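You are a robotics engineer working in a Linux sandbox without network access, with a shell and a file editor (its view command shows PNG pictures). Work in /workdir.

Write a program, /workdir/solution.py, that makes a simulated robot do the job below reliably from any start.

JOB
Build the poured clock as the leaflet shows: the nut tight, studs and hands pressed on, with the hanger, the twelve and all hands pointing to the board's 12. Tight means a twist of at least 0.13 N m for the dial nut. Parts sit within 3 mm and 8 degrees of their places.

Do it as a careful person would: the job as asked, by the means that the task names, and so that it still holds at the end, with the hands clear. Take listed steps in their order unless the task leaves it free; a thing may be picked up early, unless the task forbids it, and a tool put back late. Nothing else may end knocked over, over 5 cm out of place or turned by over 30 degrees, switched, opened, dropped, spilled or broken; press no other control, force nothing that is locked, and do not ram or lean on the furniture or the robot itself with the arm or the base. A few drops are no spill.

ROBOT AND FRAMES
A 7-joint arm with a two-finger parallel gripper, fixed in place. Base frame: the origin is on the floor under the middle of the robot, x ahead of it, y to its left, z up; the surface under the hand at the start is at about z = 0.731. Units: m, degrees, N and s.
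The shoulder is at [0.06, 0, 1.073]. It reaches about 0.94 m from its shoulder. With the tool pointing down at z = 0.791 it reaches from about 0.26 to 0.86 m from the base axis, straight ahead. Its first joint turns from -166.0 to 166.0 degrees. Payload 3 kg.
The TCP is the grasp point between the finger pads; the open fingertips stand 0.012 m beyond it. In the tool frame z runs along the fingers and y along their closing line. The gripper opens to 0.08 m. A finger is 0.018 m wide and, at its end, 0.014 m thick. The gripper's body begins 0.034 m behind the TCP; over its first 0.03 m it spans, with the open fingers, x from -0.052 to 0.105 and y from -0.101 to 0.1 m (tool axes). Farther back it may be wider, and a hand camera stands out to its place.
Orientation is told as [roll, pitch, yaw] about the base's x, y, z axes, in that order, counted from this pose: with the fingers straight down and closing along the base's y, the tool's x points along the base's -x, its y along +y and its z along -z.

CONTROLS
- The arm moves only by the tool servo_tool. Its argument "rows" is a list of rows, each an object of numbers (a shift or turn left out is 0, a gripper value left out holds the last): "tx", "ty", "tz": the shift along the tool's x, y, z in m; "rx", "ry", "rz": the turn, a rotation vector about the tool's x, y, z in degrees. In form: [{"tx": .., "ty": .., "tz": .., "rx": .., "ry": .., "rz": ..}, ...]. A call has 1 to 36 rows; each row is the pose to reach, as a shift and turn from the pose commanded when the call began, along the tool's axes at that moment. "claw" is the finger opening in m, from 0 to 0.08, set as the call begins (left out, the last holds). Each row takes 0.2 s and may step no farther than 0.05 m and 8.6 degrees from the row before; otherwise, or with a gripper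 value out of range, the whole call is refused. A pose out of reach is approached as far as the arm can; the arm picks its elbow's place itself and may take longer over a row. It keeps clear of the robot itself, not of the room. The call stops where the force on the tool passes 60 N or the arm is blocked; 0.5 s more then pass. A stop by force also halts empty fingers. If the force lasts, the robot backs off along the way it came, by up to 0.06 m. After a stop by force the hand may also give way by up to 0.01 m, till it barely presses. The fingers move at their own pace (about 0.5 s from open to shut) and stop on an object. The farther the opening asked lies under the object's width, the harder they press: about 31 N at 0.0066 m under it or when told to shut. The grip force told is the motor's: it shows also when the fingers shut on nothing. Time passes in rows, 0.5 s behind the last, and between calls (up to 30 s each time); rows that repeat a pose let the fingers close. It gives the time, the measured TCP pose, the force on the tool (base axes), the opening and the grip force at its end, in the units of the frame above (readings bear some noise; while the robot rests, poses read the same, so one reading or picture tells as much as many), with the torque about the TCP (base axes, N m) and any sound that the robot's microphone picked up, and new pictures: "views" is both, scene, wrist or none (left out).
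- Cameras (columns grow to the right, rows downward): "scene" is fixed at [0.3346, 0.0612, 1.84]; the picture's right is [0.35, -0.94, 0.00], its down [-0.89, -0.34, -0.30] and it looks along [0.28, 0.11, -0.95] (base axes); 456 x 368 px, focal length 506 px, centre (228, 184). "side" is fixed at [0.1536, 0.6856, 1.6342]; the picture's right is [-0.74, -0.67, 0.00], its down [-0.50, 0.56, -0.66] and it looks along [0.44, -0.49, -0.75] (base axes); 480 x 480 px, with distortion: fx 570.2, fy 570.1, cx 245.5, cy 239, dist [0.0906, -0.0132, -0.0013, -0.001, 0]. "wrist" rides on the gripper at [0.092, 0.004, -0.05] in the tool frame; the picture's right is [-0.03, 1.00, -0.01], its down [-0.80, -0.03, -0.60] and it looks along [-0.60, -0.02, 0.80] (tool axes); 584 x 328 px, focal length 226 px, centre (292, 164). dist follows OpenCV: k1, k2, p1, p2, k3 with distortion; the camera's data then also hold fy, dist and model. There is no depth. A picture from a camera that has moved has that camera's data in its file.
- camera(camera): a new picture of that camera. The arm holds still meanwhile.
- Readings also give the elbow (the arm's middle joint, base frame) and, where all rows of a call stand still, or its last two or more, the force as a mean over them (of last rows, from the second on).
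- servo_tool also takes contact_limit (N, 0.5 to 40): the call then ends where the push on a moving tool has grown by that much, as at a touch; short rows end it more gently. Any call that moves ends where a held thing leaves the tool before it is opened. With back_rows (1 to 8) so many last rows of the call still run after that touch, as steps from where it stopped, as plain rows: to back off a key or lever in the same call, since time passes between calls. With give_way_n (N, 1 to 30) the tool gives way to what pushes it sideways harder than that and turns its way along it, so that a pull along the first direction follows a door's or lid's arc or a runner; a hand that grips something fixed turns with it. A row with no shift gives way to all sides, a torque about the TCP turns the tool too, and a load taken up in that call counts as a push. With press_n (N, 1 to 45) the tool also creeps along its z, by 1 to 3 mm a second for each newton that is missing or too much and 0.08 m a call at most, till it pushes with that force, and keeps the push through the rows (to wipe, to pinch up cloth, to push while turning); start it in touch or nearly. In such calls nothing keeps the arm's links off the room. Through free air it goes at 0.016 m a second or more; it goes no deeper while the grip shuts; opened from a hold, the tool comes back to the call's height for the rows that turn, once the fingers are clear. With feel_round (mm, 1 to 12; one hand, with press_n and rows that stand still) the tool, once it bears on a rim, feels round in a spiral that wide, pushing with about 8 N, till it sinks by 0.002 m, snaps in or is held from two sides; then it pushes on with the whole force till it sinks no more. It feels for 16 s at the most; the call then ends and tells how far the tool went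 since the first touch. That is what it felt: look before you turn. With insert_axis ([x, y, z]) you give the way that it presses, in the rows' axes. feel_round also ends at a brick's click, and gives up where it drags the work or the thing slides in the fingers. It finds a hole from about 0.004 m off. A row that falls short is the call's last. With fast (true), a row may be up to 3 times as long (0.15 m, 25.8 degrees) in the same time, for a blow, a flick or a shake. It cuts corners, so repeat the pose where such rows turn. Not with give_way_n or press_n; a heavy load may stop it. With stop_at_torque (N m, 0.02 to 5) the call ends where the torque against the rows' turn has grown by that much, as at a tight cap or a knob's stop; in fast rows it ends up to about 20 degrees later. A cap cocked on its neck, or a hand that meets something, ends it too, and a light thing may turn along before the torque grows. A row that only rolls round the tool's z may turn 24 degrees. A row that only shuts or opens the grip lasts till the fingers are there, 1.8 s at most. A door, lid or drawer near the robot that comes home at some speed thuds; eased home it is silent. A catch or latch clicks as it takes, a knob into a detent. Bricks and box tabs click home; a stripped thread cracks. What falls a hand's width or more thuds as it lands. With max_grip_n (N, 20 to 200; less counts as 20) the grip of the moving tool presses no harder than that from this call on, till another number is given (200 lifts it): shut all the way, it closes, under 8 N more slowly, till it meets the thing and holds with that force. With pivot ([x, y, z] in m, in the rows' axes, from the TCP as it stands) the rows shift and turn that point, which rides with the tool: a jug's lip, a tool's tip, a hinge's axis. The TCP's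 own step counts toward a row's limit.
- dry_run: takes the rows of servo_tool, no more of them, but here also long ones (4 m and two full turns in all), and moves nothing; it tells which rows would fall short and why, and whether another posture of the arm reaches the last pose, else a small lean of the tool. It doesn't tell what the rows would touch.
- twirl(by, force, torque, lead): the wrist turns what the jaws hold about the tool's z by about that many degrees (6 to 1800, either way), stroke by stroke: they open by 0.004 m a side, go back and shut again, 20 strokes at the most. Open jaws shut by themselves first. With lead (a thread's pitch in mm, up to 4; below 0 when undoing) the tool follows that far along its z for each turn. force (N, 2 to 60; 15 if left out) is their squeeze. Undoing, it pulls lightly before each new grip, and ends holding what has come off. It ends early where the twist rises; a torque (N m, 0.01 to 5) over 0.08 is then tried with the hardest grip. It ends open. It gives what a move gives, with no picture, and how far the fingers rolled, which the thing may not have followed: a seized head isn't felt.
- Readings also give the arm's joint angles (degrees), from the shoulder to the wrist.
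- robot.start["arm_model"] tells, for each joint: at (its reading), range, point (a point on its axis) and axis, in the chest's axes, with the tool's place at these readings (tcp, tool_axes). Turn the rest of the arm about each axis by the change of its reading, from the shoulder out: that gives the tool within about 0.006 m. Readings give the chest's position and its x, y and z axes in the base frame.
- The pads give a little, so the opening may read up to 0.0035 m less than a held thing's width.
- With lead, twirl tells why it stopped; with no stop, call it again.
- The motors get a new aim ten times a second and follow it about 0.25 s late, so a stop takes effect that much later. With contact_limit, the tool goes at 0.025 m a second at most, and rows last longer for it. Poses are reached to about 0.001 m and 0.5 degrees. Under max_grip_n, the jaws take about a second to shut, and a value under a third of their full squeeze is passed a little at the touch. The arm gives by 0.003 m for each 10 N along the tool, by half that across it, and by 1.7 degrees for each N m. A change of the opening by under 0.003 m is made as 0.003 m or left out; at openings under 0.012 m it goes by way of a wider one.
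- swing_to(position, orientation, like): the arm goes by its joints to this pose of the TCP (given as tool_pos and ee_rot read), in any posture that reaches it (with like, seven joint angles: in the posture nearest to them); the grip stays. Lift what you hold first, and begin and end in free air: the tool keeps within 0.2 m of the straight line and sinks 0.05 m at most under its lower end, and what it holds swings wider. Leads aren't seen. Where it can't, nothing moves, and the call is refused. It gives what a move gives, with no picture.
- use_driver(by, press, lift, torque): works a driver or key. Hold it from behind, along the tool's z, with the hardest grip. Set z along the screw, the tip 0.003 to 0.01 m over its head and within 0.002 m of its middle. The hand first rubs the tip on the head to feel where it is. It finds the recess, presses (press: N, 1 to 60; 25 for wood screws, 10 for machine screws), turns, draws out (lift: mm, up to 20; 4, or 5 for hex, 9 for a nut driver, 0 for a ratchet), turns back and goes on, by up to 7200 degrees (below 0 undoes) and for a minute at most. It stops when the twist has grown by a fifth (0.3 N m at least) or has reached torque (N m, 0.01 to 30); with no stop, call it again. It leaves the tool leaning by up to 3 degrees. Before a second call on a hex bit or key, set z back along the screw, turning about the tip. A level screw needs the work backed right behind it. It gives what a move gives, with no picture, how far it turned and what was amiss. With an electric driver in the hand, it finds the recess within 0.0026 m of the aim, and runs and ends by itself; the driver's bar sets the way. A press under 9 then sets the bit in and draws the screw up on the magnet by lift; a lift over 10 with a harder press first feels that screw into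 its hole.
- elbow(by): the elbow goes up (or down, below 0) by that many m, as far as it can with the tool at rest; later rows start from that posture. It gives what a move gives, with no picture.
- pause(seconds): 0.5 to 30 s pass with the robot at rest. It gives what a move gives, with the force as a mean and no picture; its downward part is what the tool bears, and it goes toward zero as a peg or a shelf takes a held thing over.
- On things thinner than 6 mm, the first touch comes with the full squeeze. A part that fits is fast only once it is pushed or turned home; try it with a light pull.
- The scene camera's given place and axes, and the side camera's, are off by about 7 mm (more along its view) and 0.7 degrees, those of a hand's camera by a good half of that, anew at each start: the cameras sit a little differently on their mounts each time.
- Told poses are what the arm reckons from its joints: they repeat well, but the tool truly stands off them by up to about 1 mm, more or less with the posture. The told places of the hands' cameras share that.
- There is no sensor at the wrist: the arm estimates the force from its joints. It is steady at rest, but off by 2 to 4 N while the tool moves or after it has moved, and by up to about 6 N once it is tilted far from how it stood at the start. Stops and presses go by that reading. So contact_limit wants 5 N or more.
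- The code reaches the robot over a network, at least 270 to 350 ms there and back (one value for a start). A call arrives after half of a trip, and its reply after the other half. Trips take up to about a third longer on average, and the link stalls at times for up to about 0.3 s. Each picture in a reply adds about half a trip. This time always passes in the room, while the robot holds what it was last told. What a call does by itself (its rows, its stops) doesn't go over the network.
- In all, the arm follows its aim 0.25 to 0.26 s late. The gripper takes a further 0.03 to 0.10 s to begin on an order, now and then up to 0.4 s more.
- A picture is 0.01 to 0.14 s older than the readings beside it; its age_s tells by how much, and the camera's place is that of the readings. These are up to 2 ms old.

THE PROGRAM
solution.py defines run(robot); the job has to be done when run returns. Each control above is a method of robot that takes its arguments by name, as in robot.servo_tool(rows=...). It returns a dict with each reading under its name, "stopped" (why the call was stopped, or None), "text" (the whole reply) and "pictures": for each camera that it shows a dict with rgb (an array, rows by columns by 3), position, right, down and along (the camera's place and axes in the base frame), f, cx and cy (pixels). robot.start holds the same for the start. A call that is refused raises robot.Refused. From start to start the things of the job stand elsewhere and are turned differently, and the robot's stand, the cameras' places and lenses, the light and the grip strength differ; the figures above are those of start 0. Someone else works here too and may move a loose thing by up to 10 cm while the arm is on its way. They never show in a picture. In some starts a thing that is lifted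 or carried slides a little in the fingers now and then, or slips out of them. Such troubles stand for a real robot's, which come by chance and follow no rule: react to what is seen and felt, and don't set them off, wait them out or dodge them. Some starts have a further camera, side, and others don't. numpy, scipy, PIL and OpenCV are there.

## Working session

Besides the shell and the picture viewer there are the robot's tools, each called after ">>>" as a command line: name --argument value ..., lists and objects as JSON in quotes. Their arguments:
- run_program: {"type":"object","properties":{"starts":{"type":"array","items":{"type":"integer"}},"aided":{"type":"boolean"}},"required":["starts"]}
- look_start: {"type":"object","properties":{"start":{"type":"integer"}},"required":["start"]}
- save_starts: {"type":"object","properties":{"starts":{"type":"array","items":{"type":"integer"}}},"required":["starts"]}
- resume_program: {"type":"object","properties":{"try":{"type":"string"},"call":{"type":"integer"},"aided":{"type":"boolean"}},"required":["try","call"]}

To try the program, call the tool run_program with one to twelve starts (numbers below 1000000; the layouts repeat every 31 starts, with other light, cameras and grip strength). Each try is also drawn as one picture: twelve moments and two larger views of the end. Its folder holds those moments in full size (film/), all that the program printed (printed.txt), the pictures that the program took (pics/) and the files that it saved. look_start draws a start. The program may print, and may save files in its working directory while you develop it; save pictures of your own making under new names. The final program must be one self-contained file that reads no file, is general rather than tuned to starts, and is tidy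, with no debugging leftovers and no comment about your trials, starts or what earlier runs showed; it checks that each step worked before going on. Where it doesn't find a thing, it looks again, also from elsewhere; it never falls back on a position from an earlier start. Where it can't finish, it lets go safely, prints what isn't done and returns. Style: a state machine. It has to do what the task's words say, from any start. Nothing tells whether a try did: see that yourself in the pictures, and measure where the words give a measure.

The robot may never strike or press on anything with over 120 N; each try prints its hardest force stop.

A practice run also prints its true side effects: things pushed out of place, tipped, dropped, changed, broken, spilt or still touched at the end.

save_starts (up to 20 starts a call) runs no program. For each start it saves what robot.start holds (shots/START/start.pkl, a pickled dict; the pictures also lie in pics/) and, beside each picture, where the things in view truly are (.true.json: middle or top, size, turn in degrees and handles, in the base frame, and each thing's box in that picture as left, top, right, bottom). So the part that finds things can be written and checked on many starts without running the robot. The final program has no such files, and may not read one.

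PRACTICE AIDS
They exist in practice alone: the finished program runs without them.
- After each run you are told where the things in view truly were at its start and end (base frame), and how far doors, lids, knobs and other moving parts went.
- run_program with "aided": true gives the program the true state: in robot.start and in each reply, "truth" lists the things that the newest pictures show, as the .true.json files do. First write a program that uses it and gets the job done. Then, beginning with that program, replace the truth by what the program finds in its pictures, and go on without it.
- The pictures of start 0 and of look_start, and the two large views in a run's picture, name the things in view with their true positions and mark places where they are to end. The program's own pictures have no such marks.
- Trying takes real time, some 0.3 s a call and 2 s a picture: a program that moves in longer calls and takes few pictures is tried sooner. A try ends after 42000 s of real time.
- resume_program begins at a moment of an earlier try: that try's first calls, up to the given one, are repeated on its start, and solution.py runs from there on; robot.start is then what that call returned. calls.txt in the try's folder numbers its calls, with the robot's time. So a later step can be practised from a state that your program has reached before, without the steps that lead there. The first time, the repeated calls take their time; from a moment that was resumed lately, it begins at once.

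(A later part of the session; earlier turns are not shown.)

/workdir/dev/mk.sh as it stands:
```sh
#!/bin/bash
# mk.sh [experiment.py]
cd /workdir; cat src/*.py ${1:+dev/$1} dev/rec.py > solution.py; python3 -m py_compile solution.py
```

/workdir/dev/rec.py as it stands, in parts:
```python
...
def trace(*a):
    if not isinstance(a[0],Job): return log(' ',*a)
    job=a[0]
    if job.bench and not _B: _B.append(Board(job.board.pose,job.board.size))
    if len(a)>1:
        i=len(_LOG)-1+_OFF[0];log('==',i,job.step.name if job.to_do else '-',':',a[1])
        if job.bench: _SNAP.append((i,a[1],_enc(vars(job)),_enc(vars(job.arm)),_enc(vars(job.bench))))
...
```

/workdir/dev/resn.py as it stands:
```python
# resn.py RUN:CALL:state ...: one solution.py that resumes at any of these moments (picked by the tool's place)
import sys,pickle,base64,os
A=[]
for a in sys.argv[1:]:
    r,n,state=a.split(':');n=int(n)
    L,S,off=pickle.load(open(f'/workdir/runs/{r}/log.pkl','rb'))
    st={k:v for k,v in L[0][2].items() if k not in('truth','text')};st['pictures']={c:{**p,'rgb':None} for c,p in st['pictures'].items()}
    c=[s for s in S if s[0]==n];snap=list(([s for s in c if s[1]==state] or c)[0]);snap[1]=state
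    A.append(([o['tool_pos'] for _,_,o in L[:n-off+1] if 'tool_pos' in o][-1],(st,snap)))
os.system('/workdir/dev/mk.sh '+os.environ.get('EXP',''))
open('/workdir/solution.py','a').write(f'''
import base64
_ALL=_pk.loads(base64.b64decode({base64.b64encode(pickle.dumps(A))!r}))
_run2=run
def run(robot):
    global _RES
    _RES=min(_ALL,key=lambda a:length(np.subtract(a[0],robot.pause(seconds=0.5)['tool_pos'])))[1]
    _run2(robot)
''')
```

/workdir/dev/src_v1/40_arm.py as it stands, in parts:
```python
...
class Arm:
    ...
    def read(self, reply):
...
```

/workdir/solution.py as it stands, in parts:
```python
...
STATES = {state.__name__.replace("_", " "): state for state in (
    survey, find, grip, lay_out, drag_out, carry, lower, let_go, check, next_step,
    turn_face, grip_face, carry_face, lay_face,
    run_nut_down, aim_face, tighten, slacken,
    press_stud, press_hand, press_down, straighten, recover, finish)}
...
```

```bash
cd /workdir; for r in 078_start99 079_start90 080_start53; do echo "--- $r"; grep -E "^==|lowered|in hand|check |TROUBLE|T poured.*tilt [1-9]" runs/$r/log.txt | sed 's/  */ /g' | cut -c1-110; done; ls runs/077* 2>/dev/null
```

```text
--- 078_start99
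== 284 stud at 6 : lower
 lowered [ 1. -0.2 3.5] 3.55 [-0.7 -1. 1.8] 
 lowered [ 1.7 -0.3 5.6] 5.65 [ 0.6 0.5 -0.5] 
 lowered [-0.1 1.5 7. ] 7.05 [-1. 0.3 1.8] 
 lowered [-0.3 -0.3 5.8] 5.85 [ 0.9 0.8 -0.9] 
 lowered [ 0.2 -1.1 3.8] 3.85 [1. 2.1 0.9] 
 TROUBLE lower it does not go down on its seat
== 309 stud at 6 : recover
== 317 stud at 6 : check
 check 0.42 0.68 [0.2 0.1 0.7] 0.47
 check 0.18 0.5 [-1.7 1.4 0.5] 0.49
== 326 stud at 6 : find
== 328 stud at 6 : grip
== 337 stud at 6 : carry
 in hand 1.0 0.01 0.0
== 343 stud at 6 : lower
 lowered [0.2 0.6 0.9] 0.91 [-0.6 -1. 0.7] 
== 344 stud at 6 : press stud
== 357 stud at 6 : check
 check 1.12 0.82 [-0.3 0.1 0.1] 0.52
== 361 stud at 6 : next step
--- 079_start90
== 479 hour hand : carry
 in hand 0.48 0.53 -1.66
 in hand again 0.85 [ 0.6 -0.3 0. ] [ 0.1 0.8 -14. ]
== 485 hour hand : lower
 lowered [0.3 0.1 1.5] 1.48 [0. 0.8 1.2] 
== 486 hour hand : press hand
 askew in hand 0.68 -0.48
== 493 hour hand : let go
== 495 hour hand : check
 check 0.93 0.77 [ 0. -0.2 0.9] -0.53
== 499 hour hand : next step
--- 080_start53
== 335 stud at 3 : lower
 lowered [-0.6 0.8 4.8] 4.76 [-1.8 -1.3 0. ] 
 lowered [2.3 0.4 5.8] 5.76 [-0.9 -0.9 2.6] 
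 lowered [-0.5 1.5 5. ] 4.96 [-1.4 -1.9 0.8] 
 lowered [-1.1 -0.6 2. ] 1.96 [-1.3 -1.7 0.8] 
== 351 stud at 3 : press stud
 T poured clock face [-0.9 0.2 73.3] yaw -3 tilt 1 z [69.3 77.4]
 T poured clock face [-0.9 0.2 73.3] yaw -3 tilt 1 z [69.3 78.4]
 T poured clock face [-0.9 0.2 73.3] yaw -3 tilt 1 z [69.3 77.4]
== 372 stud at 3 : check
 check 0.97 0.87 [-0.1 -0.1 -0.1] -2.15
== 376 stud at 3 : next step
log.txt
printed.txt
solution.py
```

>>> resume_program --try "076_start90" --call 483 --aided true

```text
start 90: the program ran to its end; ended at 953 s after 44 calls; force stops 0; side effects: none; picture: runs/081_start90/film.png
truly, at the start (base frame, m): clock hanger middle [0.673, 0.465, 0.77], turned -47.0 degrees; rubber washer middle [0.597, 0.393, 0.768], turned -47.0 degrees; poured clock face middle [0.911, 0.125, 0.807], turned 112.0 degrees; brass washer middle [0.557, 0.435, 0.768], turned 146.0 degrees; dial nut middle [0.544, 0.345, 0.766], turned -44.0 degrees; hour stud middle [0.739, 0.079, 0.766], turned -65.0 degrees; hour stud middle [0.77, 0.045, 0.766], turned -113.0 degrees; hour stud middle [0.801, 0.012, 0.766], turned -106.0 degrees; hour stud middle [0.832, -0.021, 0.766], turned -69.0 degrees; hour hand middle [0.46, 0.424, 0.768], turned -14.0 degrees; minute hand middle [0.559, 0.516, 0.768], turned -47.0 degrees; second hand middle [0.465, 0.52, 0.769], turned -47.0 degrees
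truly, at the end (base frame, m): poured clock face middle [0.716, 0.294, 0.822], turned -46.0 degrees; brass washer middle [0.716, 0.293, 0.825], turned 138.0 degrees; dial nut middle [0.716, 0.294, 0.829], turned 26.0 degrees; hour stud middle [0.765, 0.341, 0.827], turned -59.0 degrees; hour stud middle [0.763, 0.244, 0.827], turned -108.0 degrees; hour stud middle [0.666, 0.247, 0.827], turned -104.0 degrees; hour stud middle [0.668, 0.343, 0.827], turned -63.0 degrees; hour hand middle [0.725, 0.303, 0.837], turned -45.0 degrees; minute hand middle [0.559, 0.516, 0.768], turned -47.0 degrees; second hand middle [0.465, 0.52, 0.769], turned -47.0 degrees; clock movement middle [0.716, 0.294, 0.826], turned -47.0 degrees; clock work board middle [0.702, 0.281, 0.777], turned -47.0 degrees; clock leaflet middle [0.892, 0.458, 0.869], turned -47.0 degrees
```

```bash
cd /workdir; grep -E "^==|lowered|in hand|check |TROUBLE|snap" runs/081_start90/log.txt | sed 's/  */ /g' | cut -c1-110; C=$(grep "^== .*minute hand : find" runs/076_start107/log.txt | cut -d' ' -f2); cd dev; cat > x20.py <<'EOF'

_res0=trace.resume
def _res1(job,state):
    job,state=_res0(job,state)
    job.arm.read(job.robot.pause(seconds=0.5));job.arm.aim=job.arm.pose
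    job.mishap=job.arm.pose.p
    return job,state
trace.resume=_res1
EOF
EXP=x20.py python3 resn.py 076_start107:$C:find
```

```text
== 483 hour hand : press hand
 askew in hand 0.62 -12.08
== 484 hour hand : let go
== 486 hour hand : check
 check 0.86 0.54 [-0.1 0.6 1.7] -17.76
== 490 hour hand : grip
== 499 hour hand : straighten
== 500 hour hand : let go
== 502 hour hand : check
 check 0.8 0.6 [0.1 0.3 2.6] 2.37
== 506 hour hand : press down
 #517 944s servo {'rows': 2} [ -1.2 0.1 105.8] [-0.1 -0.3 0.1] F [-3.6, -2.1, 13.8] o 5.6 0.5 {'heard': 'snap'
== 519 hour hand : check
 check 0.93 0.71 [-0. -0.3 1. ] 1.78
== 523 hour hand : next step
```

>>> resume_program --try "074_start107" --call 469 --aided true

```text
start 107: the program crashed; ended at 829 s after 0 calls; force stops 0; side effects: none; picture: runs/082_start107/film.png
truly, at the start (base frame, m): clock hanger middle [0.496, 0.672, 0.764], turned -37.0 degrees; rubber washer middle [0.43, 0.586, 0.762], turned -37.0 degrees; poured clock face middle [0.806, 0.362, 0.803], turned 148.0 degrees; brass washer middle [0.383, 0.622, 0.762], turned -57.0 degrees; dial nut middle [0.386, 0.527, 0.76], turned -45.0 degrees; hour stud middle [0.63, 0.289, 0.76], turned 34.0 degrees; hour stud middle [0.667, 0.261, 0.76], turned 130.0 degrees; hour stud middle [0.704, 0.233, 0.76], turned 180.0 degrees; hour stud middle [0.742, 0.204, 0.76], turned -110.0 degrees; hour hand middle [0.285, 0.59, 0.762], turned -24.0 degrees; minute hand middle [0.37, 0.704, 0.762], turned -37.0 degrees; second hand middle [0.274, 0.692, 0.764], turned -37.0 degrees
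truly, at the end (base frame, m): clock hanger middle [0.582, 0.52, 0.804], turned -39.0 degrees; rubber washer middle [0.57, 0.505, 0.814], turned -25.0 degrees; poured clock face middle [0.57, 0.505, 0.818], turned -38.0 degrees; brass washer middle [0.57, 0.505, 0.822], turned -59.0 degrees; dial nut middle [0.57, 0.505, 0.826], turned 176.0 degrees; hour stud middle [0.614, 0.561, 0.824], turned 33.0 degrees; hour stud middle [0.626, 0.462, 0.824], turned 129.0 degrees; hour stud middle [0.527, 0.45, 0.824], turned 178.0 degrees; hour stud middle [0.515, 0.549, 0.824], turned -111.0 degrees; hour hand middle [0.578, 0.516, 0.834], turned -38.0 degrees; minute hand middle [0.475, 0.579, 0.747], turned 44.0 degrees; second hand middle [0.274, 0.692, 0.764], turned -37.0 degrees; clock movement middle [0.57, 0.505, 0.822], turned -37.0 degrees; clock work board middle [0.557, 0.489, 0.772], turned -37.0 degrees; clock leaflet middle [0.734, 0.698, 0.862], turned -37.0 degrees
Traceback (most recent call last):
  File "solution.py", line 1870, in <module>
    _res0=trace.resume
          ^^^^^
NameError: name 'trace' is not defined. Did you forget to import 'trace'?
```

```bash
cd /workdir; C=$(grep "^== .*minute hand : find" runs/076_start107/log.txt | cut -d' ' -f2); cd dev; cat > x20.py <<'EOF'

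def _sync(job):
    job.arm.read(job.robot.pause(seconds=0.5));job.arm.aim=job.arm.pose
    job.mishap=job.arm.pose.p
    return "find"
STATES['sync']=_sync
EOF
EXP=x20.py python3 resn.py 076_start107:$C:sync; cd /tmp; python3 -c "import runpy;runpy.run_path('/workdir/solution.py')"
```

```text
(no output)
```

>>> resume_program --try "074_start107" --call 469 --aided true

```text
start 107: the program ran to its end; ended at 1928 s after 272 calls; force stops 0; side effects: none; picture: runs/083_start107/film.png
truly, at the start (base frame, m): clock hanger middle [0.496, 0.672, 0.764], turned -37.0 degrees; rubber washer middle [0.43, 0.586, 0.762], turned -37.0 degrees; poured clock face middle [0.806, 0.362, 0.803], turned 148.0 degrees; brass washer middle [0.383, 0.622, 0.762], turned -57.0 degrees; dial nut middle [0.386, 0.527, 0.76], turned -45.0 degrees; hour stud middle [0.63, 0.289, 0.76], turned 34.0 degrees; hour stud middle [0.667, 0.261, 0.76], turned 130.0 degrees; hour stud middle [0.704, 0.233, 0.76], turned 180.0 degrees; hour stud middle [0.742, 0.204, 0.76], turned -110.0 degrees; hour hand middle [0.285, 0.59, 0.762], turned -24.0 degrees; minute hand middle [0.37, 0.704, 0.762], turned -37.0 degrees; second hand middle [0.274, 0.692, 0.764], turned -37.0 degrees
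truly, at the end (base frame, m): poured clock face middle [0.57, 0.506, 0.818], turned -38.0 degrees; brass washer middle [0.57, 0.505, 0.822], turned -59.0 degrees; dial nut middle [0.57, 0.505, 0.826], turned 176.0 degrees; hour stud middle [0.614, 0.561, 0.824], turned 33.0 degrees; hour stud middle [0.626, 0.462, 0.824], turned 129.0 degrees; hour stud middle [0.527, 0.45, 0.824], turned 178.0 degrees; hour stud middle [0.515, 0.549, 0.824], turned -111.0 degrees; hour hand middle [0.578, 0.516, 0.834], turned -38.0 degrees; minute hand middle [0.586, 0.528, 0.841], turned -36.0 degrees; second hand middle [0.588, 0.529, 0.849], turned -37.0 degrees; clock work board middle [0.557, 0.489, 0.772], turned -37.0 degrees; clock leaflet middle [0.734, 0.698, 0.862], turned -37.0 degrees
hour hand, find: it is nowhere to be seen
hour hand: fitted
minute hand, lay out: a move was stopped in row 6: the held thing left the tool; the commanded pose is now the measured one
minute hand: fitted
second hand: fitted
The clock is built.
```

```bash
cd /workdir; grep -E "^==|T minute|TROUBLE" runs/083_start107/log.txt | sed 's/  */ /g; s/z \[.*//' | cut -c1-70 | head -40 | tr '\n' ';'; bash dev/mk.sh
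```

```text
== 460 hour hand : sync; T minute hand [ 1.2 121.3 2.1] yaw 81 tilt 177 ;== 461 hour hand : find; T minute hand [ 50.9 155.5 2.1] yaw 129 tilt 177 ; T minute hand [ 53.9 166.6 2.1] yaw 87 tilt 177 ; TROUBLE find it is nowhere to be seen;== 569 hour hand : recover;== 574 hour hand : check;== 578 hour hand : next step;== 578 minute hand : find;== 591 minute hand : grip;== 591 minute hand : lay out; T minute hand [ 53.9 166.6 3.1] yaw 87 tilt 178 ; T minute hand [ 53.9 166.6 26.2] yaw 87 tilt 178 ; T minute hand [-144.5 -148.2 77.5] yaw 147 tilt 179 ; T minute hand [-144.5 -148.2 21.2] yaw 147 tilt 178 ; T minute hand [-144.5 -148.2 9.2] yaw 147 tilt 170 ; T minute hand [-144.5 -148.2 9.2] yaw 145 tilt 166 ;== 604 minute hand : find;== 610 minute hand : grip;== 610 minute hand : lay out; T minute hand [-144.5 -148.2 9.2] yaw 145 tilt 164 ; T minute hand [-150.3 -143.8 30.3] yaw 145 tilt 164 ; T minute hand [-150.8 35.5 120.7] yaw -86 tilt 96 ; T minute hand [-159.8 80.4 65.4] yaw -76 tilt 85 ; T minute hand [-160.4 81.2 46.3] yaw -77 tilt 85 ; T minute hand [-153. 99.6 2.1] yaw 65 tilt 177 ;== 621 minute hand : find;== 633 minute hand : grip;== 633 minute hand : lay out; T minute hand [-152.4 98.8 2.1] yaw 68 tilt 177 ; T minute hand [-151.6 104.4 24.2] yaw 68 tilt 177 ; T minute hand [-149.6 -154.7 22.2] yaw 127 tilt 177 ; T minute hand [-148.2 -154.9 13.2] yaw 128 tilt 178 ; T minute hand [-148.2 -154.9 11.2] yaw 129 tilt 167 ;== 644 minute hand : find;== 649 minute hand : grip;== 649 minute hand : lay out; T minute hand [-148.2 -154.9 11.2] yaw 129 tilt 166 ; T minute hand [-151.9 -150.1 33.3] yaw 128 tilt 166 ;
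```

>>> run_program --starts '[112,113,114,115,116,117,118,119,120,121,122,123]' --aided true

```text
start 112: the program ran to its end; ended at 870 s after 481 calls; force stops 0; side effects: none; picture: runs/084_start112/film.png
truly, at the start (base frame, m): clock hanger middle [0.721, 0.455, 0.771], turned -55.0 degrees; rubber washer middle [0.637, 0.396, 0.77], turned -55.0 degrees; poured clock face middle [0.906, 0.091, 0.808], turned -42.0 degrees; brass washer middle [0.605, 0.442, 0.769], turned 126.0 degrees; dial nut middle [0.579, 0.356, 0.768], turned 118.0 degrees; hour stud middle [0.733, 0.072, 0.767], turned 35.0 degrees; hour stud middle [0.759, 0.036, 0.767], turned -153.0 degrees; hour stud middle [0.784, 0.0, 0.767], turned 139.0 degrees; hour stud middle [0.81, -0.036, 0.767], turned -65.0 degrees; hour hand middle [0.508, 0.44, 0.769], turned 99.0 degrees; minute hand middle [0.617, 0.52, 0.769], turned -55.0 degrees; second hand middle [0.526, 0.537, 0.771], turned -55.0 degrees
truly, at the end (base frame, m): clock hanger middle [0.756, 0.293, 0.809], turned -60.0 degrees; rubber washer middle [0.74, 0.284, 0.818], turned -66.0 degrees; poured clock face middle [0.741, 0.284, 0.822], turned -55.0 degrees; brass washer middle [0.74, 0.283, 0.826], turned 119.0 degrees; dial nut middle [0.74, 0.284, 0.829], turned 121.0 degrees; hour stud middle [0.795, 0.322, 0.828], turned 141.0 degrees; hour stud middle [0.779, 0.229, 0.828], turned -153.0 degrees; hour stud middle [0.686, 0.245, 0.828], turned 139.0 degrees; hour stud middle [0.702, 0.338, 0.828], turned -64.0 degrees; hour hand middle [0.751, 0.291, 0.837], turned -55.0 degrees; minute hand middle [0.762, 0.299, 0.844], turned -55.0 degrees; second hand middle [0.764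, 0.3, 0.852], turned -56.0 degrees; clock movement middle [0.74, 0.284, 0.826], turned -55.0 degrees; clock work board middle [0.724, 0.273, 0.779], turned -55.0 degrees; clock leaflet middle [0.936, 0.423, 0.871], turned -55.0 degrees
hanger: fitted
rubber washer: fitted
face: fitted
brass washer: fitted
dial nut: fitted
stud at 12: fitted
stud at 6: fitted
stud at 3: fitted
stud at 9: fitted
hour hand: fitted
minute hand: fitted
second hand: fitted
The clock is built.

start 113: the program ran to its end; ended at 937 s after 533 calls; force stops 0; side effects: none; picture: runs/084_start113/film.png
truly, at the start (base frame, m): clock hanger middle [0.74, 0.441, 0.767], turned -57.0 degrees; rubber washer middle [0.653, 0.386, 0.766], turned -57.0 degrees; poured clock face middle [0.908, 0.073, 0.804], turned -68.0 degrees; brass washer middle [0.622, 0.433, 0.765], turned 139.0 degrees; dial nut middle [0.593, 0.348, 0.764], turned -54.0 degrees; hour stud middle [0.734, 0.059, 0.763], turned -41.0 degrees; hour stud middle [0.758, 0.022, 0.763], turned 14.0 degrees; hour stud middle [0.782, -0.015, 0.763], turned 39.0 degrees; hour stud middle [0.805, -0.052, 0.763], turned 159.0 degrees; hour hand middle [0.527, 0.442, 0.765], turned -55.0 degrees; minute hand middle [0.639, 0.51, 0.765], turned -57.0 degrees; second hand middle [0.55, 0.531, 0.767], turned -57.0 degrees
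truly, at the end (base frame, m): clock hanger middle [0.761, 0.275, 0.805], turned -59.0 degrees; rubber washer middle [0.746, 0.265, 0.814], turned -71.0 degrees; poured clock face middle [0.746, 0.265, 0.818], turned -58.0 degrees; brass washer middle [0.745, 0.266, 0.821], turned 132.0 degrees; dial nut middle [0.746, 0.266, 0.825], turned -179.0 degrees; hour stud middle [0.803, 0.3, 0.823], turned 50.0 degrees; hour stud middle [0.781, 0.208, 0.823], turned 13.0 degrees; hour stud middle [0.689, 0.23, 0.823], turned 39.0 degrees; hour stud middle [0.711, 0.322, 0.823], turned 159.0 degrees; hour hand middle [0.757, 0.273, 0.833], turned -55.0 degrees; minute hand middle [0.768, 0.28, 0.839], turned -58.0 degrees; second hand middle [0.77, 0.281, 0.847], turned -57.0 degrees; clock movement middle [0.746, 0.266, 0.822], turned -57.0 degrees; clock work board middle [0.73, 0.256, 0.775], turned -57.0 degrees; clock leaflet middle [0.953, 0.399, 0.867], turned -57.0 degrees
hanger: fitted
rubber washer: fitted
face: fitted
brass washer: fitted
dial nut: fitted
stud at 12: fitted
stud at 6: fitted
stud at 3: fitted
stud at 9: fitted
hour hand: fitted
minute hand: fitted
second hand: fitted
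The clock is built.

start 114: the program ran to its end; ended at 311 s after 187 calls; force stops 0; side effects: none; picture: runs/084_start114/film.png
truly, at the start (base frame, m): clock hanger middle [0.783, 0.103, 0.768], turned -79.0 degrees; rubber washer middle [0.679, 0.083, 0.766], turned -79.0 degrees; poured clock face middle [0.81, -0.322, 0.806], turned -73.0 degrees; brass washer middle [0.666, 0.141, 0.766], turned 117.0 degrees; dial nut middle [0.606, 0.071, 0.764], turned 101.0 degrees; hour stud middle [0.632, -0.263, 0.764], turned 36.0 degrees; hour stud middle [0.64, -0.307, 0.764], turned 87.0 degrees; hour stud middle [0.649, -0.352, 0.764], turned 109.0 degrees; hour stud middle [0.658, -0.397, 0.764], turned 139.0 degrees; hour hand middle [0.573, 0.183, 0.766], turned 77.0 degrees; minute hand middle [0.712, 0.208, 0.766], turned -79.0 degrees; second hand middle [0.634, 0.263, 0.767], turned -79.0 degrees; clock movement middle [0.727, -0.066, 0.824], turned -79.0 degrees; clock work board middle [0.708, -0.069, 0.775], turned -79.0 degrees
truly, at the end (base frame, m): clock hanger middle [0.743, -0.062, 0.807], turned -78.0 degrees; rubber washer middle [0.724, -0.065, 0.816], turned -88.0 degrees; poured clock face middle [0.768, -0.199, 0.752], turned -73.0 degrees; brass washer middle [0.664, 0.14, 0.766], turned 117.0 degrees; dial nut middle [0.604, 0.07, 0.764], turned 101.0 degrees; hour stud middle [0.63, -0.263, 0.764], turned 36.0 degrees; hour stud middle [0.638, -0.308, 0.764], turned 87.0 degrees; hour stud middle [0.647, -0.352, 0.764], turned 109.0 degrees; hour stud middle [0.656, -0.397, 0.764], turned 139.0 degrees; hour hand middle [0.571, 0.183, 0.766], turned 77.0 degrees; minute hand middle [0.709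, 0.208, 0.766], turned -79.0 degrees; second hand middle [0.631, 0.263, 0.767], turned -79.0 degrees; clock movement middle [0.724, -0.066, 0.824], turned -79.0 degrees; clock work board middle [0.706, -0.07, 0.775], turned -79.0 degrees; clock leaflet middle [0.966, -0.007, 0.866], turned -80.0 degrees
hanger: fitted
rubber washer: fitted
face, carry face: a move was stopped in row 7: the held thing left the tool; the commanded pose is now the measured one
face, turn face: there is no room to take it by its rim
face, turn face: there is no room to take it by its rim
face, turn face: there is no room to take it by its rim
face, turn face: there is no room to take it by its rim
face, turn face: there is no room to take it by its rim
face, turn face: there is no room to take it by its rim
face, turn face: there is no room to take it by its rim
face, turn face: there is no room to take it by its rim
Not done: face, brass washer, dial nut, stud at 12, stud at 6, stud at 3, stud at 9, hour hand, minute hand, second hand

start 115: the program ran to its end; ended at 823 s after 477 calls; force stops 0; side effects: none; picture: runs/084_start115/film.png
truly, at the start (base frame, m): clock hanger middle [0.691, 0.399, 0.761], turned -60.0 degrees; rubber washer middle [0.598, 0.344, 0.759], turned -60.0 degrees; poured clock face middle [0.854, -0.003, 0.8], turned 98.0 degrees; brass washer middle [0.567, 0.396, 0.759], turned -73.0 degrees; dial nut middle [0.535, 0.307, 0.757], turned 117.0 degrees; hour stud middle [0.67, -0.004, 0.757], turned -80.0 degrees; hour stud middle [0.694, -0.044, 0.757], turned 41.0 degrees; hour stud middle [0.718, -0.084, 0.757], turned 71.0 degrees; hour stud middle [0.741, -0.125, 0.757], turned 153.0 degrees; hour hand middle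 [0.462, 0.406, 0.759], turned 111.0 degrees; minute hand middle [0.589, 0.476, 0.759], turned -59.0 degrees; second hand middle [0.494, 0.502, 0.761], turned -60.0 degrees
truly, at the end (base frame, m): clock hanger middle [0.712, 0.227, 0.801], turned -61.0 degrees; rubber washer middle [0.695, 0.217, 0.81], turned -49.0 degrees; poured clock face middle [0.696, 0.217, 0.815], turned -60.0 degrees; brass washer middle [0.695, 0.218, 0.818], turned 159.0 degrees; dial nut middle [0.696, 0.217, 0.822], turned -147.0 degrees; hour stud middle [0.756, 0.253, 0.82], turned -79.0 degrees; hour stud middle [0.731, 0.156, 0.82], turned 41.0 degrees; hour stud middle [0.635, 0.181, 0.82], turned 70.0 degrees; hour stud middle [0.66, 0.278, 0.82], turned 154.0 degrees; hour hand middle [0.708, 0.225, 0.831], turned -59.0 degrees; minute hand middle [0.72, 0.231, 0.838], turned -60.0 degrees; second hand middle [0.721, 0.232, 0.846], turned -60.0 degrees; clock movement middle [0.696, 0.217, 0.819], turned -59.0 degrees; clock work board middle [0.679, 0.207, 0.769], turned -60.0 degrees; clock leaflet middle [0.922, 0.334, 0.859], turned -60.0 degrees
hanger: fitted
rubber washer: fitted
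face: fitted
brass washer: fitted
dial nut: fitted
stud at 12: fitted
stud at 6: fitted
stud at 3: fitted
stud at 9: fitted
hour hand: fitted
minute hand: fitted
second hand: fitted
The clock is built.

start 116: the program ran to its end; ended at 865 s after 509 calls; force stops 0; side effects: none; picture: runs/084_start116/film.png
truly, at the start (base frame, m): clock hanger middle [0.223, 0.753, 0.759], turned -6.0 degrees; rubber washer middle [0.212, 0.649, 0.758], turned -6.0 degrees; poured clock face middle [0.628, 0.65, 0.797], turned 16.0 degrees; brass washer middle [0.154, 0.656, 0.757], turned -6.0 degrees; dial nut middle [0.204, 0.578, 0.756], turned 156.0 degrees; hour stud middle [0.523, 0.505, 0.755], turned -70.0 degrees; hour stud middle [0.568, 0.5, 0.755], turned -44.0 degrees; hour stud middle [0.612, 0.496, 0.755], turned 95.0 degrees; hour stud middle [0.657, 0.491, 0.755], turned 111.0 degrees; hour hand middle [0.091, 0.578, 0.758], turned 4.0 degrees; minute hand middle [0.028, 0.662, 0.758], turned 8.0 degrees; second hand middle [0.103, 0.717, 0.759], turned 11.0 degrees
truly, at the end (base frame, m): clock hanger middle [0.367, 0.671, 0.798], turned -5.0 degrees; rubber washer middle [0.365, 0.653, 0.807], turned -30.0 degrees; poured clock face middle [0.365, 0.652, 0.811], turned -3.0 degrees; brass washer middle [0.365, 0.652, 0.815], turned -7.0 degrees; dial nut middle [0.365, 0.653, 0.818], turned 98.0 degrees; hour stud middle [0.369, 0.72, 0.817], turned -69.0 degrees; hour stud middle [0.433, 0.648, 0.817], turned -44.0 degrees; hour stud middle [0.361, 0.584, 0.817], turned 96.0 degrees; hour stud middle [0.298, 0.656, 0.817], turned 113.0 degrees; hour hand middle [0.367, 0.666, 0.826], turned -5.0 degrees; minute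 hand middle [0.368, 0.679, 0.833], turned -6.0 degrees; second hand middle [0.369, 0.681, 0.841], turned -7.0 degrees; clock movement middle [0.365, 0.653, 0.815], turned -6.0 degrees; clock work board middle [0.364, 0.633, 0.767], turned -6.0 degrees; clock leaflet middle [0.391, 0.891, 0.859], turned -6.0 degrees
hanger: fitted
rubber washer: fitted
face: fitted
brass washer: fitted
dial nut: fitted
stud at 12: fitted
stud at 6: fitted
stud at 3: fitted
stud at 9: fitted
hour hand: fitted
minute hand: fitted
second hand: fitted
The clock is built.

start 117: the program ran to its end; ended at 1406 s after 647 calls; force stops 0; side effects: none; picture: runs/084_start117/film.png
truly, at the start (base frame, m): clock hanger middle [0.683, 0.501, 0.761], turned -51.0 degrees; rubber washer middle [0.601, 0.434, 0.759], turned -51.0 degrees; poured clock face middle [0.901, 0.136, 0.799], turned -49.0 degrees; brass washer middle [0.563, 0.479, 0.759], turned -64.0 degrees; dial nut middle [0.545, 0.387, 0.758], turned 139.0 degrees; hour stud middle [0.723, 0.107, 0.757], turned 13.0 degrees; hour stud middle [0.752, 0.072, 0.757], turned -124.0 degrees; hour stud middle [0.781, 0.037, 0.757], turned -110.0 degrees; hour stud middle [0.81, 0.001, 0.757], turned -38.0 degrees; hour hand middle [0.461, 0.469, 0.759], turned 111.0 degrees; minute hand middle [0.571, 0.56, 0.759], turned -51.0 degrees; second hand middle [0.477, 0.571, 0.761], turned -51.0 degrees
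truly, at the end (base frame, m): poured clock face middle [0.714, 0.325, 0.814], turned -51.0 degrees; dial nut middle [0.714, 0.325, 0.821], turned 26.0 degrees; hour stud middle [0.767, 0.369, 0.819], turned 12.0 degrees; hour stud middle [0.757, 0.272, 0.819], turned -126.0 degrees; hour stud middle [0.66, 0.281, 0.819], turned -107.0 degrees; hour stud middle [0.67, 0.378, 0.819], turned -65.0 degrees; hour hand middle [0.725, 0.334, 0.829], turned -50.0 degrees; minute hand middle [0.735, 0.343, 0.836], turned -50.0 degrees; second hand middle [0.737, 0.343, 0.844], turned -51.0 degrees; clock work board middle [0.699, 0.312, 0.769], turned -51.0 degrees; clock leaflet middle [0.902, 0.479, 0.86], turned -51.0 degrees
hanger: fitted
rubber washer: fitted
face: fitted
brass washer: fitted
dial nut: fitted
stud at 12: fitted
stud at 6, carry: a move was stopped in row 8: the held thing left the tool; the commanded pose is now the measured one
stud at 6: fitted
stud at 3: fitted
stud at 9, carry: a move was stopped in row 9: the held thing left the tool; the commanded pose is now the measured one
stud at 9: fitted
hour hand: fitted
minute hand: fitted
second hand, carry: a move was stopped in row 8: the held thing left the tool; the commanded pose is now the measured one
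second hand: fitted
The clock is built.

start 118: the program ran to its end; ended at 1016 s after 564 calls; force stops 0; side effects: none; picture: runs/084_start118/film.png
truly, at the start (base frame, m): clock hanger middle [0.755, -0.188, 0.768], turned -103.0 degrees; rubber washer middle [0.653, -0.164, 0.766], turned -103.0 degrees; poured clock face middle [0.612, -0.578, 0.805], turned -128.0 degrees; brass washer middle [0.666, -0.109, 0.766], turned -114.0 degrees; dial nut middle [0.582, -0.148, 0.764], turned -79.0 degrees; hour stud middle [0.471, -0.458, 0.764], turned 162.0 degrees; hour stud middle [0.461, -0.503, 0.764], turned -37.0 degrees; hour stud middle [0.45, -0.547, 0.764], turned 55.0 degrees; hour stud middle [0.44, -0.591, 0.764], turned -170.0 degrees; hour hand middle [0.598, -0.033, 0.766], turned 58.0 degrees; minute hand middle [0.734, -0.065, 0.766], turned -103.0 degrees; second hand middle [0.685, 0.016, 0.767], turned -103.0 degrees
truly, at the end (base frame, m): poured clock face middle [0.637, -0.319, 0.82], turned -103.0 degrees; brass washer middle [0.636, -0.319, 0.823], turned -119.0 degrees; dial nut middle [0.637, -0.319, 0.827], turned 104.0 degrees; hour stud middle [0.703, -0.334, 0.825], turned 162.0 degrees; hour stud middle [0.621, -0.386, 0.825], turned -42.0 degrees; hour stud middle [0.57, -0.304, 0.825], turned 56.0 degrees; hour stud middle [0.652, -0.252, 0.825], turned -170.0 degrees; hour hand middle [0.65, -0.322, 0.835], turned -103.0 degrees; minute hand middle [0.663, -0.325, 0.842], turned -102.0 degrees; second hand middle [0.665, -0.325, 0.85], turned -102.0 degrees; clock work board middle [0.618, -0.314, 0.775], turned -103.0 degrees; clock leaflet middle [0.872, -0.374, 0.867], turned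 -103.0 degrees
hanger: fitted
rubber washer: fitted
face: fitted
brass washer: fitted
dial nut: fitted
stud at 12: fitted
stud at 6: fitted
stud at 3, lower: it does not go down on its seat
stud at 3: fitted
stud at 9: fitted
hour hand: fitted
minute hand: fitted
second hand: fitted
The clock is built.

start 119: the program ran to its end; ended at 1039 s after 573 calls; force stops 0; side effects: none; picture: runs/084_start119/film.png
truly, at the start (base frame, m): clock hanger middle [0.624, 0.547, 0.77], turned 32.0 degrees; rubber washer middle [0.558, 0.479, 0.768], turned -47.0 degrees; poured clock face middle [0.881, 0.203, 0.808], turned 112.0 degrees; brass washer middle [0.518, 0.523, 0.768], turned 143.0 degrees; dial nut middle [0.505, 0.429, 0.766], turned -44.0 degrees; hour stud middle [0.702, 0.161, 0.766], turned -117.0 degrees; hour stud middle [0.733, 0.128, 0.766], turned 119.0 degrees; hour stud middle [0.764, 0.095, 0.766], turned -126.0 degrees; hour stud middle [0.795, 0.061, 0.766], turned -136.0 degrees; hour hand middle [0.418, 0.51, 0.768], turned -49.0 degrees; minute hand middle [0.52, 0.602, 0.768], turned -47.0 degrees; second hand middle [0.426, 0.607, 0.769], turned -47.0 degrees
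truly, at the end (base frame, m): clock hanger middle [0.693, 0.394, 0.809], turned -45.0 degrees; rubber washer middle [0.679, 0.381, 0.818], turned -66.0 degrees; poured clock face middle [0.679, 0.381, 0.822], turned -47.0 degrees; brass washer middle [0.679, 0.381, 0.826], turned -81.0 degrees; dial nut middle [0.68, 0.381, 0.83], turned 149.0 degrees; hour stud middle [0.73, 0.429, 0.828], turned -113.0 degrees; hour stud middle [0.727, 0.331, 0.828], turned 119.0 degrees; hour stud middle [0.629, 0.334, 0.828], turned -126.0 degrees; hour stud middle [0.632, 0.432, 0.828], turned -136.0 degrees; hour hand middle [0.69, 0.391, 0.838], turned -47.0 degrees; minute hand middle [0.7, 0.4, 0.844], turned -48.0 degrees; second hand middle [0.701, 0.401, 0.853], turned -48.0 degrees; clock movement middle [0.68, 0.381, 0.826], turned -47.0 degrees; clock work board middle [0.666, 0.368, 0.777], turned -47.0 degrees; clock leaflet middle [0.861, 0.547, 0.868], turned -47.0 degrees
hanger: fitted
rubber washer: fitted
face: fitted
brass washer: fitted
dial nut: fitted
stud at 12: fitted
stud at 6: fitted
stud at 3: fitted
stud at 9: fitted
hour hand: fitted
minute hand: fitted
second hand: fitted
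The clock is built.

start 120: the program ran to its end; ended at 1468 s after 626 calls; force stops 0; side effects: none; picture: runs/084_start120/film.png
truly, at the start (base frame, m): clock hanger middle [0.732, 0.384, 0.754], turned -54.0 degrees; rubber washer middle [0.648, 0.324, 0.752], turned -54.0 degrees; poured clock face middle [0.928, 0.02, 0.791], turned 110.0 degrees; brass washer middle [0.616, 0.369, 0.752], turned -42.0 degrees; dial nut middle [0.591, 0.282, 0.75], turned 104.0 degrees; hour stud middle [0.747, -0.002, 0.75], turned 172.0 degrees; hour stud middle [0.773, -0.039, 0.75], turned -167.0 degrees; hour stud middle [0.799, -0.075, 0.75], turned 50.0 degrees; hour stud middle [0.825, -0.111, 0.75], turned -111.0 degrees; hour hand middle [0.514, 0.366, 0.752], turned 144.0 degrees; minute hand middle [0.627, 0.449, 0.752], turned -70.0 degrees; second hand middle [0.535, 0.465, 0.754], turned -54.0 degrees; clock movement middle [0.752, 0.211, 0.809], turned -54.0 degrees; clock work board middle [0.737, 0.2, 0.762], turned -54.0 degrees
truly, at the end (base frame, m): poured clock face middle [0.753, 0.211, 0.805], turned -54.0 degrees; dial nut middle [0.752, 0.211, 0.813], turned 93.0 degrees; hour stud middle [0.807, 0.25, 0.811], turned 173.0 degrees; hour stud middle [0.792, 0.156, 0.811], turned -141.0 degrees; hour stud middle [0.698, 0.172, 0.811], turned 50.0 degrees; hour stud middle [0.713, 0.266, 0.811], turned -111.0 degrees; hour hand middle [0.763, 0.219, 0.821], turned -55.0 degrees; minute hand middle [0.774, 0.227, 0.827], turned -53.0 degrees; second hand middle [0.775, 0.228, 0.835], turned -54.0 degrees; clock work board middle [0.737, 0.2, 0.762], turned -54.0 degrees; clock leaflet middle [0.948, 0.352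, 0.853], turned -54.0 degrees
hanger: fitted
rubber washer: fitted
face: fitted
brass washer: fitted
dial nut: fitted
stud at 12: fitted
stud at 6: fitted
stud at 3: fitted
stud at 9: fitted
hour hand: fitted
minute hand: fitted
second hand, carry: a move was stopped in row 10: the held thing left the tool; the commanded pose is now the measured one
second hand: fitted
The clock is built.

start 121: the program ran to its end; ended at 923 s after 479 calls; force stops 0; side effects: none; picture: runs/084_start121/film.png
truly, at the start (base frame, m): clock hanger middle [0.673, 0.465, 0.77], turned -47.0 degrees; rubber washer middle [0.597, 0.393, 0.768], turned -47.0 degrees; poured clock face middle [0.911, 0.125, 0.807], turned 112.0 degrees; brass washer middle [0.557, 0.435, 0.768], turned 146.0 degrees; dial nut middle [0.545, 0.345, 0.766], turned -44.0 degrees; hour stud middle [0.739, 0.078, 0.766], turned -65.0 degrees; hour stud middle [0.77, 0.045, 0.766], turned -113.0 degrees; hour stud middle [0.801, 0.012, 0.766], turned -106.0 degrees; hour stud middle [0.832, -0.021, 0.766], turned -69.0 degrees; hour hand middle [0.46, 0.424, 0.768], turned -14.0 degrees; minute hand middle [0.559, 0.516, 0.768], turned -47.0 degrees; second hand middle [0.465, 0.52, 0.769], turned -47.0 degrees; clock movement middle [0.716, 0.294, 0.825], turned -47.0 degrees
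truly, at the end (base frame, m): clock hanger middle [0.731, 0.305, 0.808], turned -50.0 degrees; rubber washer middle [0.717, 0.293, 0.817], turned -68.0 degrees; poured clock face middle [0.716, 0.293, 0.822], turned -50.0 degrees; brass washer middle [0.716, 0.293, 0.825], turned 139.0 degrees; dial nut middle [0.716, 0.293, 0.829], turned 90.0 degrees; hour stud middle [0.769, 0.337, 0.827], turned -62.0 degrees; hour stud middle [0.76, 0.24, 0.827], turned -107.0 degrees; hour stud middle [0.664, 0.249, 0.827], turned -105.0 degrees; hour stud middle [0.673, 0.345, 0.827], turned -68.0 degrees; hour hand middle [0.726, 0.303, 0.837], turned -47.0 degrees; minute hand middle [0.736, 0.312, 0.844], turned -46.0 degrees; second hand middle [0.738, 0.313, 0.852], turned -48.0 degrees; clock movement middle [0.716, 0.293, 0.826], turned -47.0 degrees; clock work board middle [0.702, 0.28, 0.777], turned -47.0 degrees; clock leaflet middle [0.892, 0.458, 0.869], turned -47.0 degrees
hanger: fitted
rubber washer: fitted
face: fitted
brass washer: fitted
dial nut: fitted
stud at 12: fitted
stud at 6: fitted
stud at 3: fitted
stud at 9: fitted
hour hand: fitted
minute hand: fitted
second hand: fitted
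The clock is built.

start 122: the program ran to its end; ended at 1085 s after 535 calls; force stops 0; side effects: none; picture: runs/084_start122/film.png
truly, at the start (base frame, m): clock hanger middle [0.716, 0.399, 0.758], turned -54.0 degrees; rubber washer middle [0.63, 0.337, 0.756], turned -54.0 degrees; poured clock face middle [0.909, 0.022, 0.796], turned 121.0 degrees; brass washer middle [0.596, 0.385, 0.756], turned 112.0 degrees; dial nut middle [0.57, 0.295, 0.755], turned 122.0 degrees; hour stud middle [0.731, 0.003, 0.754], turned -87.0 degrees; hour stud middle [0.758, -0.035, 0.754], turned 10.0 degrees; hour stud middle [0.784, -0.072, 0.754], turned 0.0 degrees; hour stud middle [0.811, -0.109, 0.754], turned 24.0 degrees; hour hand middle [0.498, 0.381, 0.756], turned 102.0 degrees; minute hand middle [0.608, 0.465, 0.756], turned -54.0 degrees; second hand middle [0.514, 0.482, 0.758], turned -54.0 degrees; clock movement middle [0.736, 0.222, 0.814], turned -54.0 degrees
truly, at the end (base frame, m): clock hanger middle [0.751, 0.231, 0.797], turned -55.0 degrees; rubber washer middle [0.735, 0.22, 0.807], turned -69.0 degrees; poured clock face middle [0.735, 0.221, 0.811], turned -52.0 degrees; brass washer middle [0.735, 0.22, 0.814], turned 111.0 degrees; dial nut middle [0.735, 0.221, 0.818], turned 88.0 degrees; hour stud middle [0.79, 0.264, 0.816], turned -87.0 degrees; hour stud middle [0.777, 0.167, 0.816], turned 7.0 degrees; hour stud middle [0.68, 0.179, 0.816], turned 0.0 degrees; hour stud middle [0.693, 0.276, 0.816], turned 25.0 degrees; hour hand middle [0.746, 0.228, 0.826], turned -57.0 degrees; minute hand middle [0.757, 0.237, 0.833], turned -53.0 degrees; second hand middle [0.759, 0.238, 0.841], turned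 -54.0 degrees; clock movement middle [0.735, 0.221, 0.815], turned -54.0 degrees; clock work board middle [0.719, 0.209, 0.766], turned -54.0 degrees; clock leaflet middle [0.951, 0.358, 0.857], turned -54.0 degrees
hanger, lower: it does not go down on its seat
hanger: fitted
rubber washer: fitted
face: fitted
brass washer: fitted
dial nut: fitted
stud at 12: fitted
stud at 6: fitted
stud at 3: fitted
stud at 9: fitted
hour hand: fitted
minute hand: fitted
second hand: fitted
The clock is built.

start 123: the program ran to its end; ended at 1165 s after 534 calls; force stops 0; side effects: none; picture: runs/084_start123/film.png
truly, at the start (base frame, m): clock hanger middle [0.652, 0.471, 0.76], turned -39.0 degrees; rubber washer middle [0.575, 0.398, 0.759], turned -47.0 degrees; poured clock face middle [0.896, 0.127, 0.798], turned -45.0 degrees; brass washer middle [0.534, 0.44, 0.758], turned 120.0 degrees; dial nut middle [0.521, 0.348, 0.757], turned 118.0 degrees; hour stud middle [0.719, 0.08, 0.756], turned 65.0 degrees; hour stud middle [0.75, 0.046, 0.756], turned -6.0 degrees; hour stud middle [0.781, 0.013, 0.756], turned -97.0 degrees; hour stud middle [0.812, -0.02, 0.756], turned 125.0 degrees; hour hand middle [0.43, 0.428, 0.758], turned 130.0 degrees; minute hand middle [0.533, 0.522, 0.758], turned 147.0 degrees; second hand middle [0.452, 0.525, 0.76], turned -49.0 degrees; clock movement middle [0.695, 0.298, 0.817], turned -47.0 degrees; clock work board middle [0.681, 0.284, 0.768], turned -47.0 degrees
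truly, at the end (base frame, m): poured clock face middle [0.696, 0.298, 0.813], turned -50.0 degrees; dial nut middle [0.695, 0.298, 0.82], turned 0.0 degrees; hour stud middle [0.749, 0.343, 0.818], turned 65.0 degrees; hour stud middle [0.74, 0.245, 0.818], turned -8.0 degrees; hour stud middle [0.643, 0.254, 0.818], turned -99.0 degrees; hour stud middle [0.652, 0.351, 0.818], turned 124.0 degrees; hour hand middle [0.706, 0.307, 0.828], turned -48.0 degrees; minute hand middle [0.715, 0.317, 0.835], turned -46.0 degrees; second hand middle [0.717, 0.318, 0.843], turned -47.0 degrees; clock movement middle [0.695, 0.298, 0.817], turned -47.0 degrees; clock work board middle [0.681, 0.284, 0.768], turned -47.0 degrees; clock leaflet middle [0.891, 0.461, 0.859], turned -47.0 degrees
hanger: fitted
rubber washer: fitted
face: fitted
brass washer: fitted
dial nut: fitted
stud at 12: fitted
stud at 6: fitted
stud at 3: fitted
stud at 9: fitted
hour hand, carry: a move was stopped in row 12: the held thing left the tool; the commanded pose is now the measured one
hour hand: fitted
minute hand: fitted
second hand: fitted
The clock is built.
```

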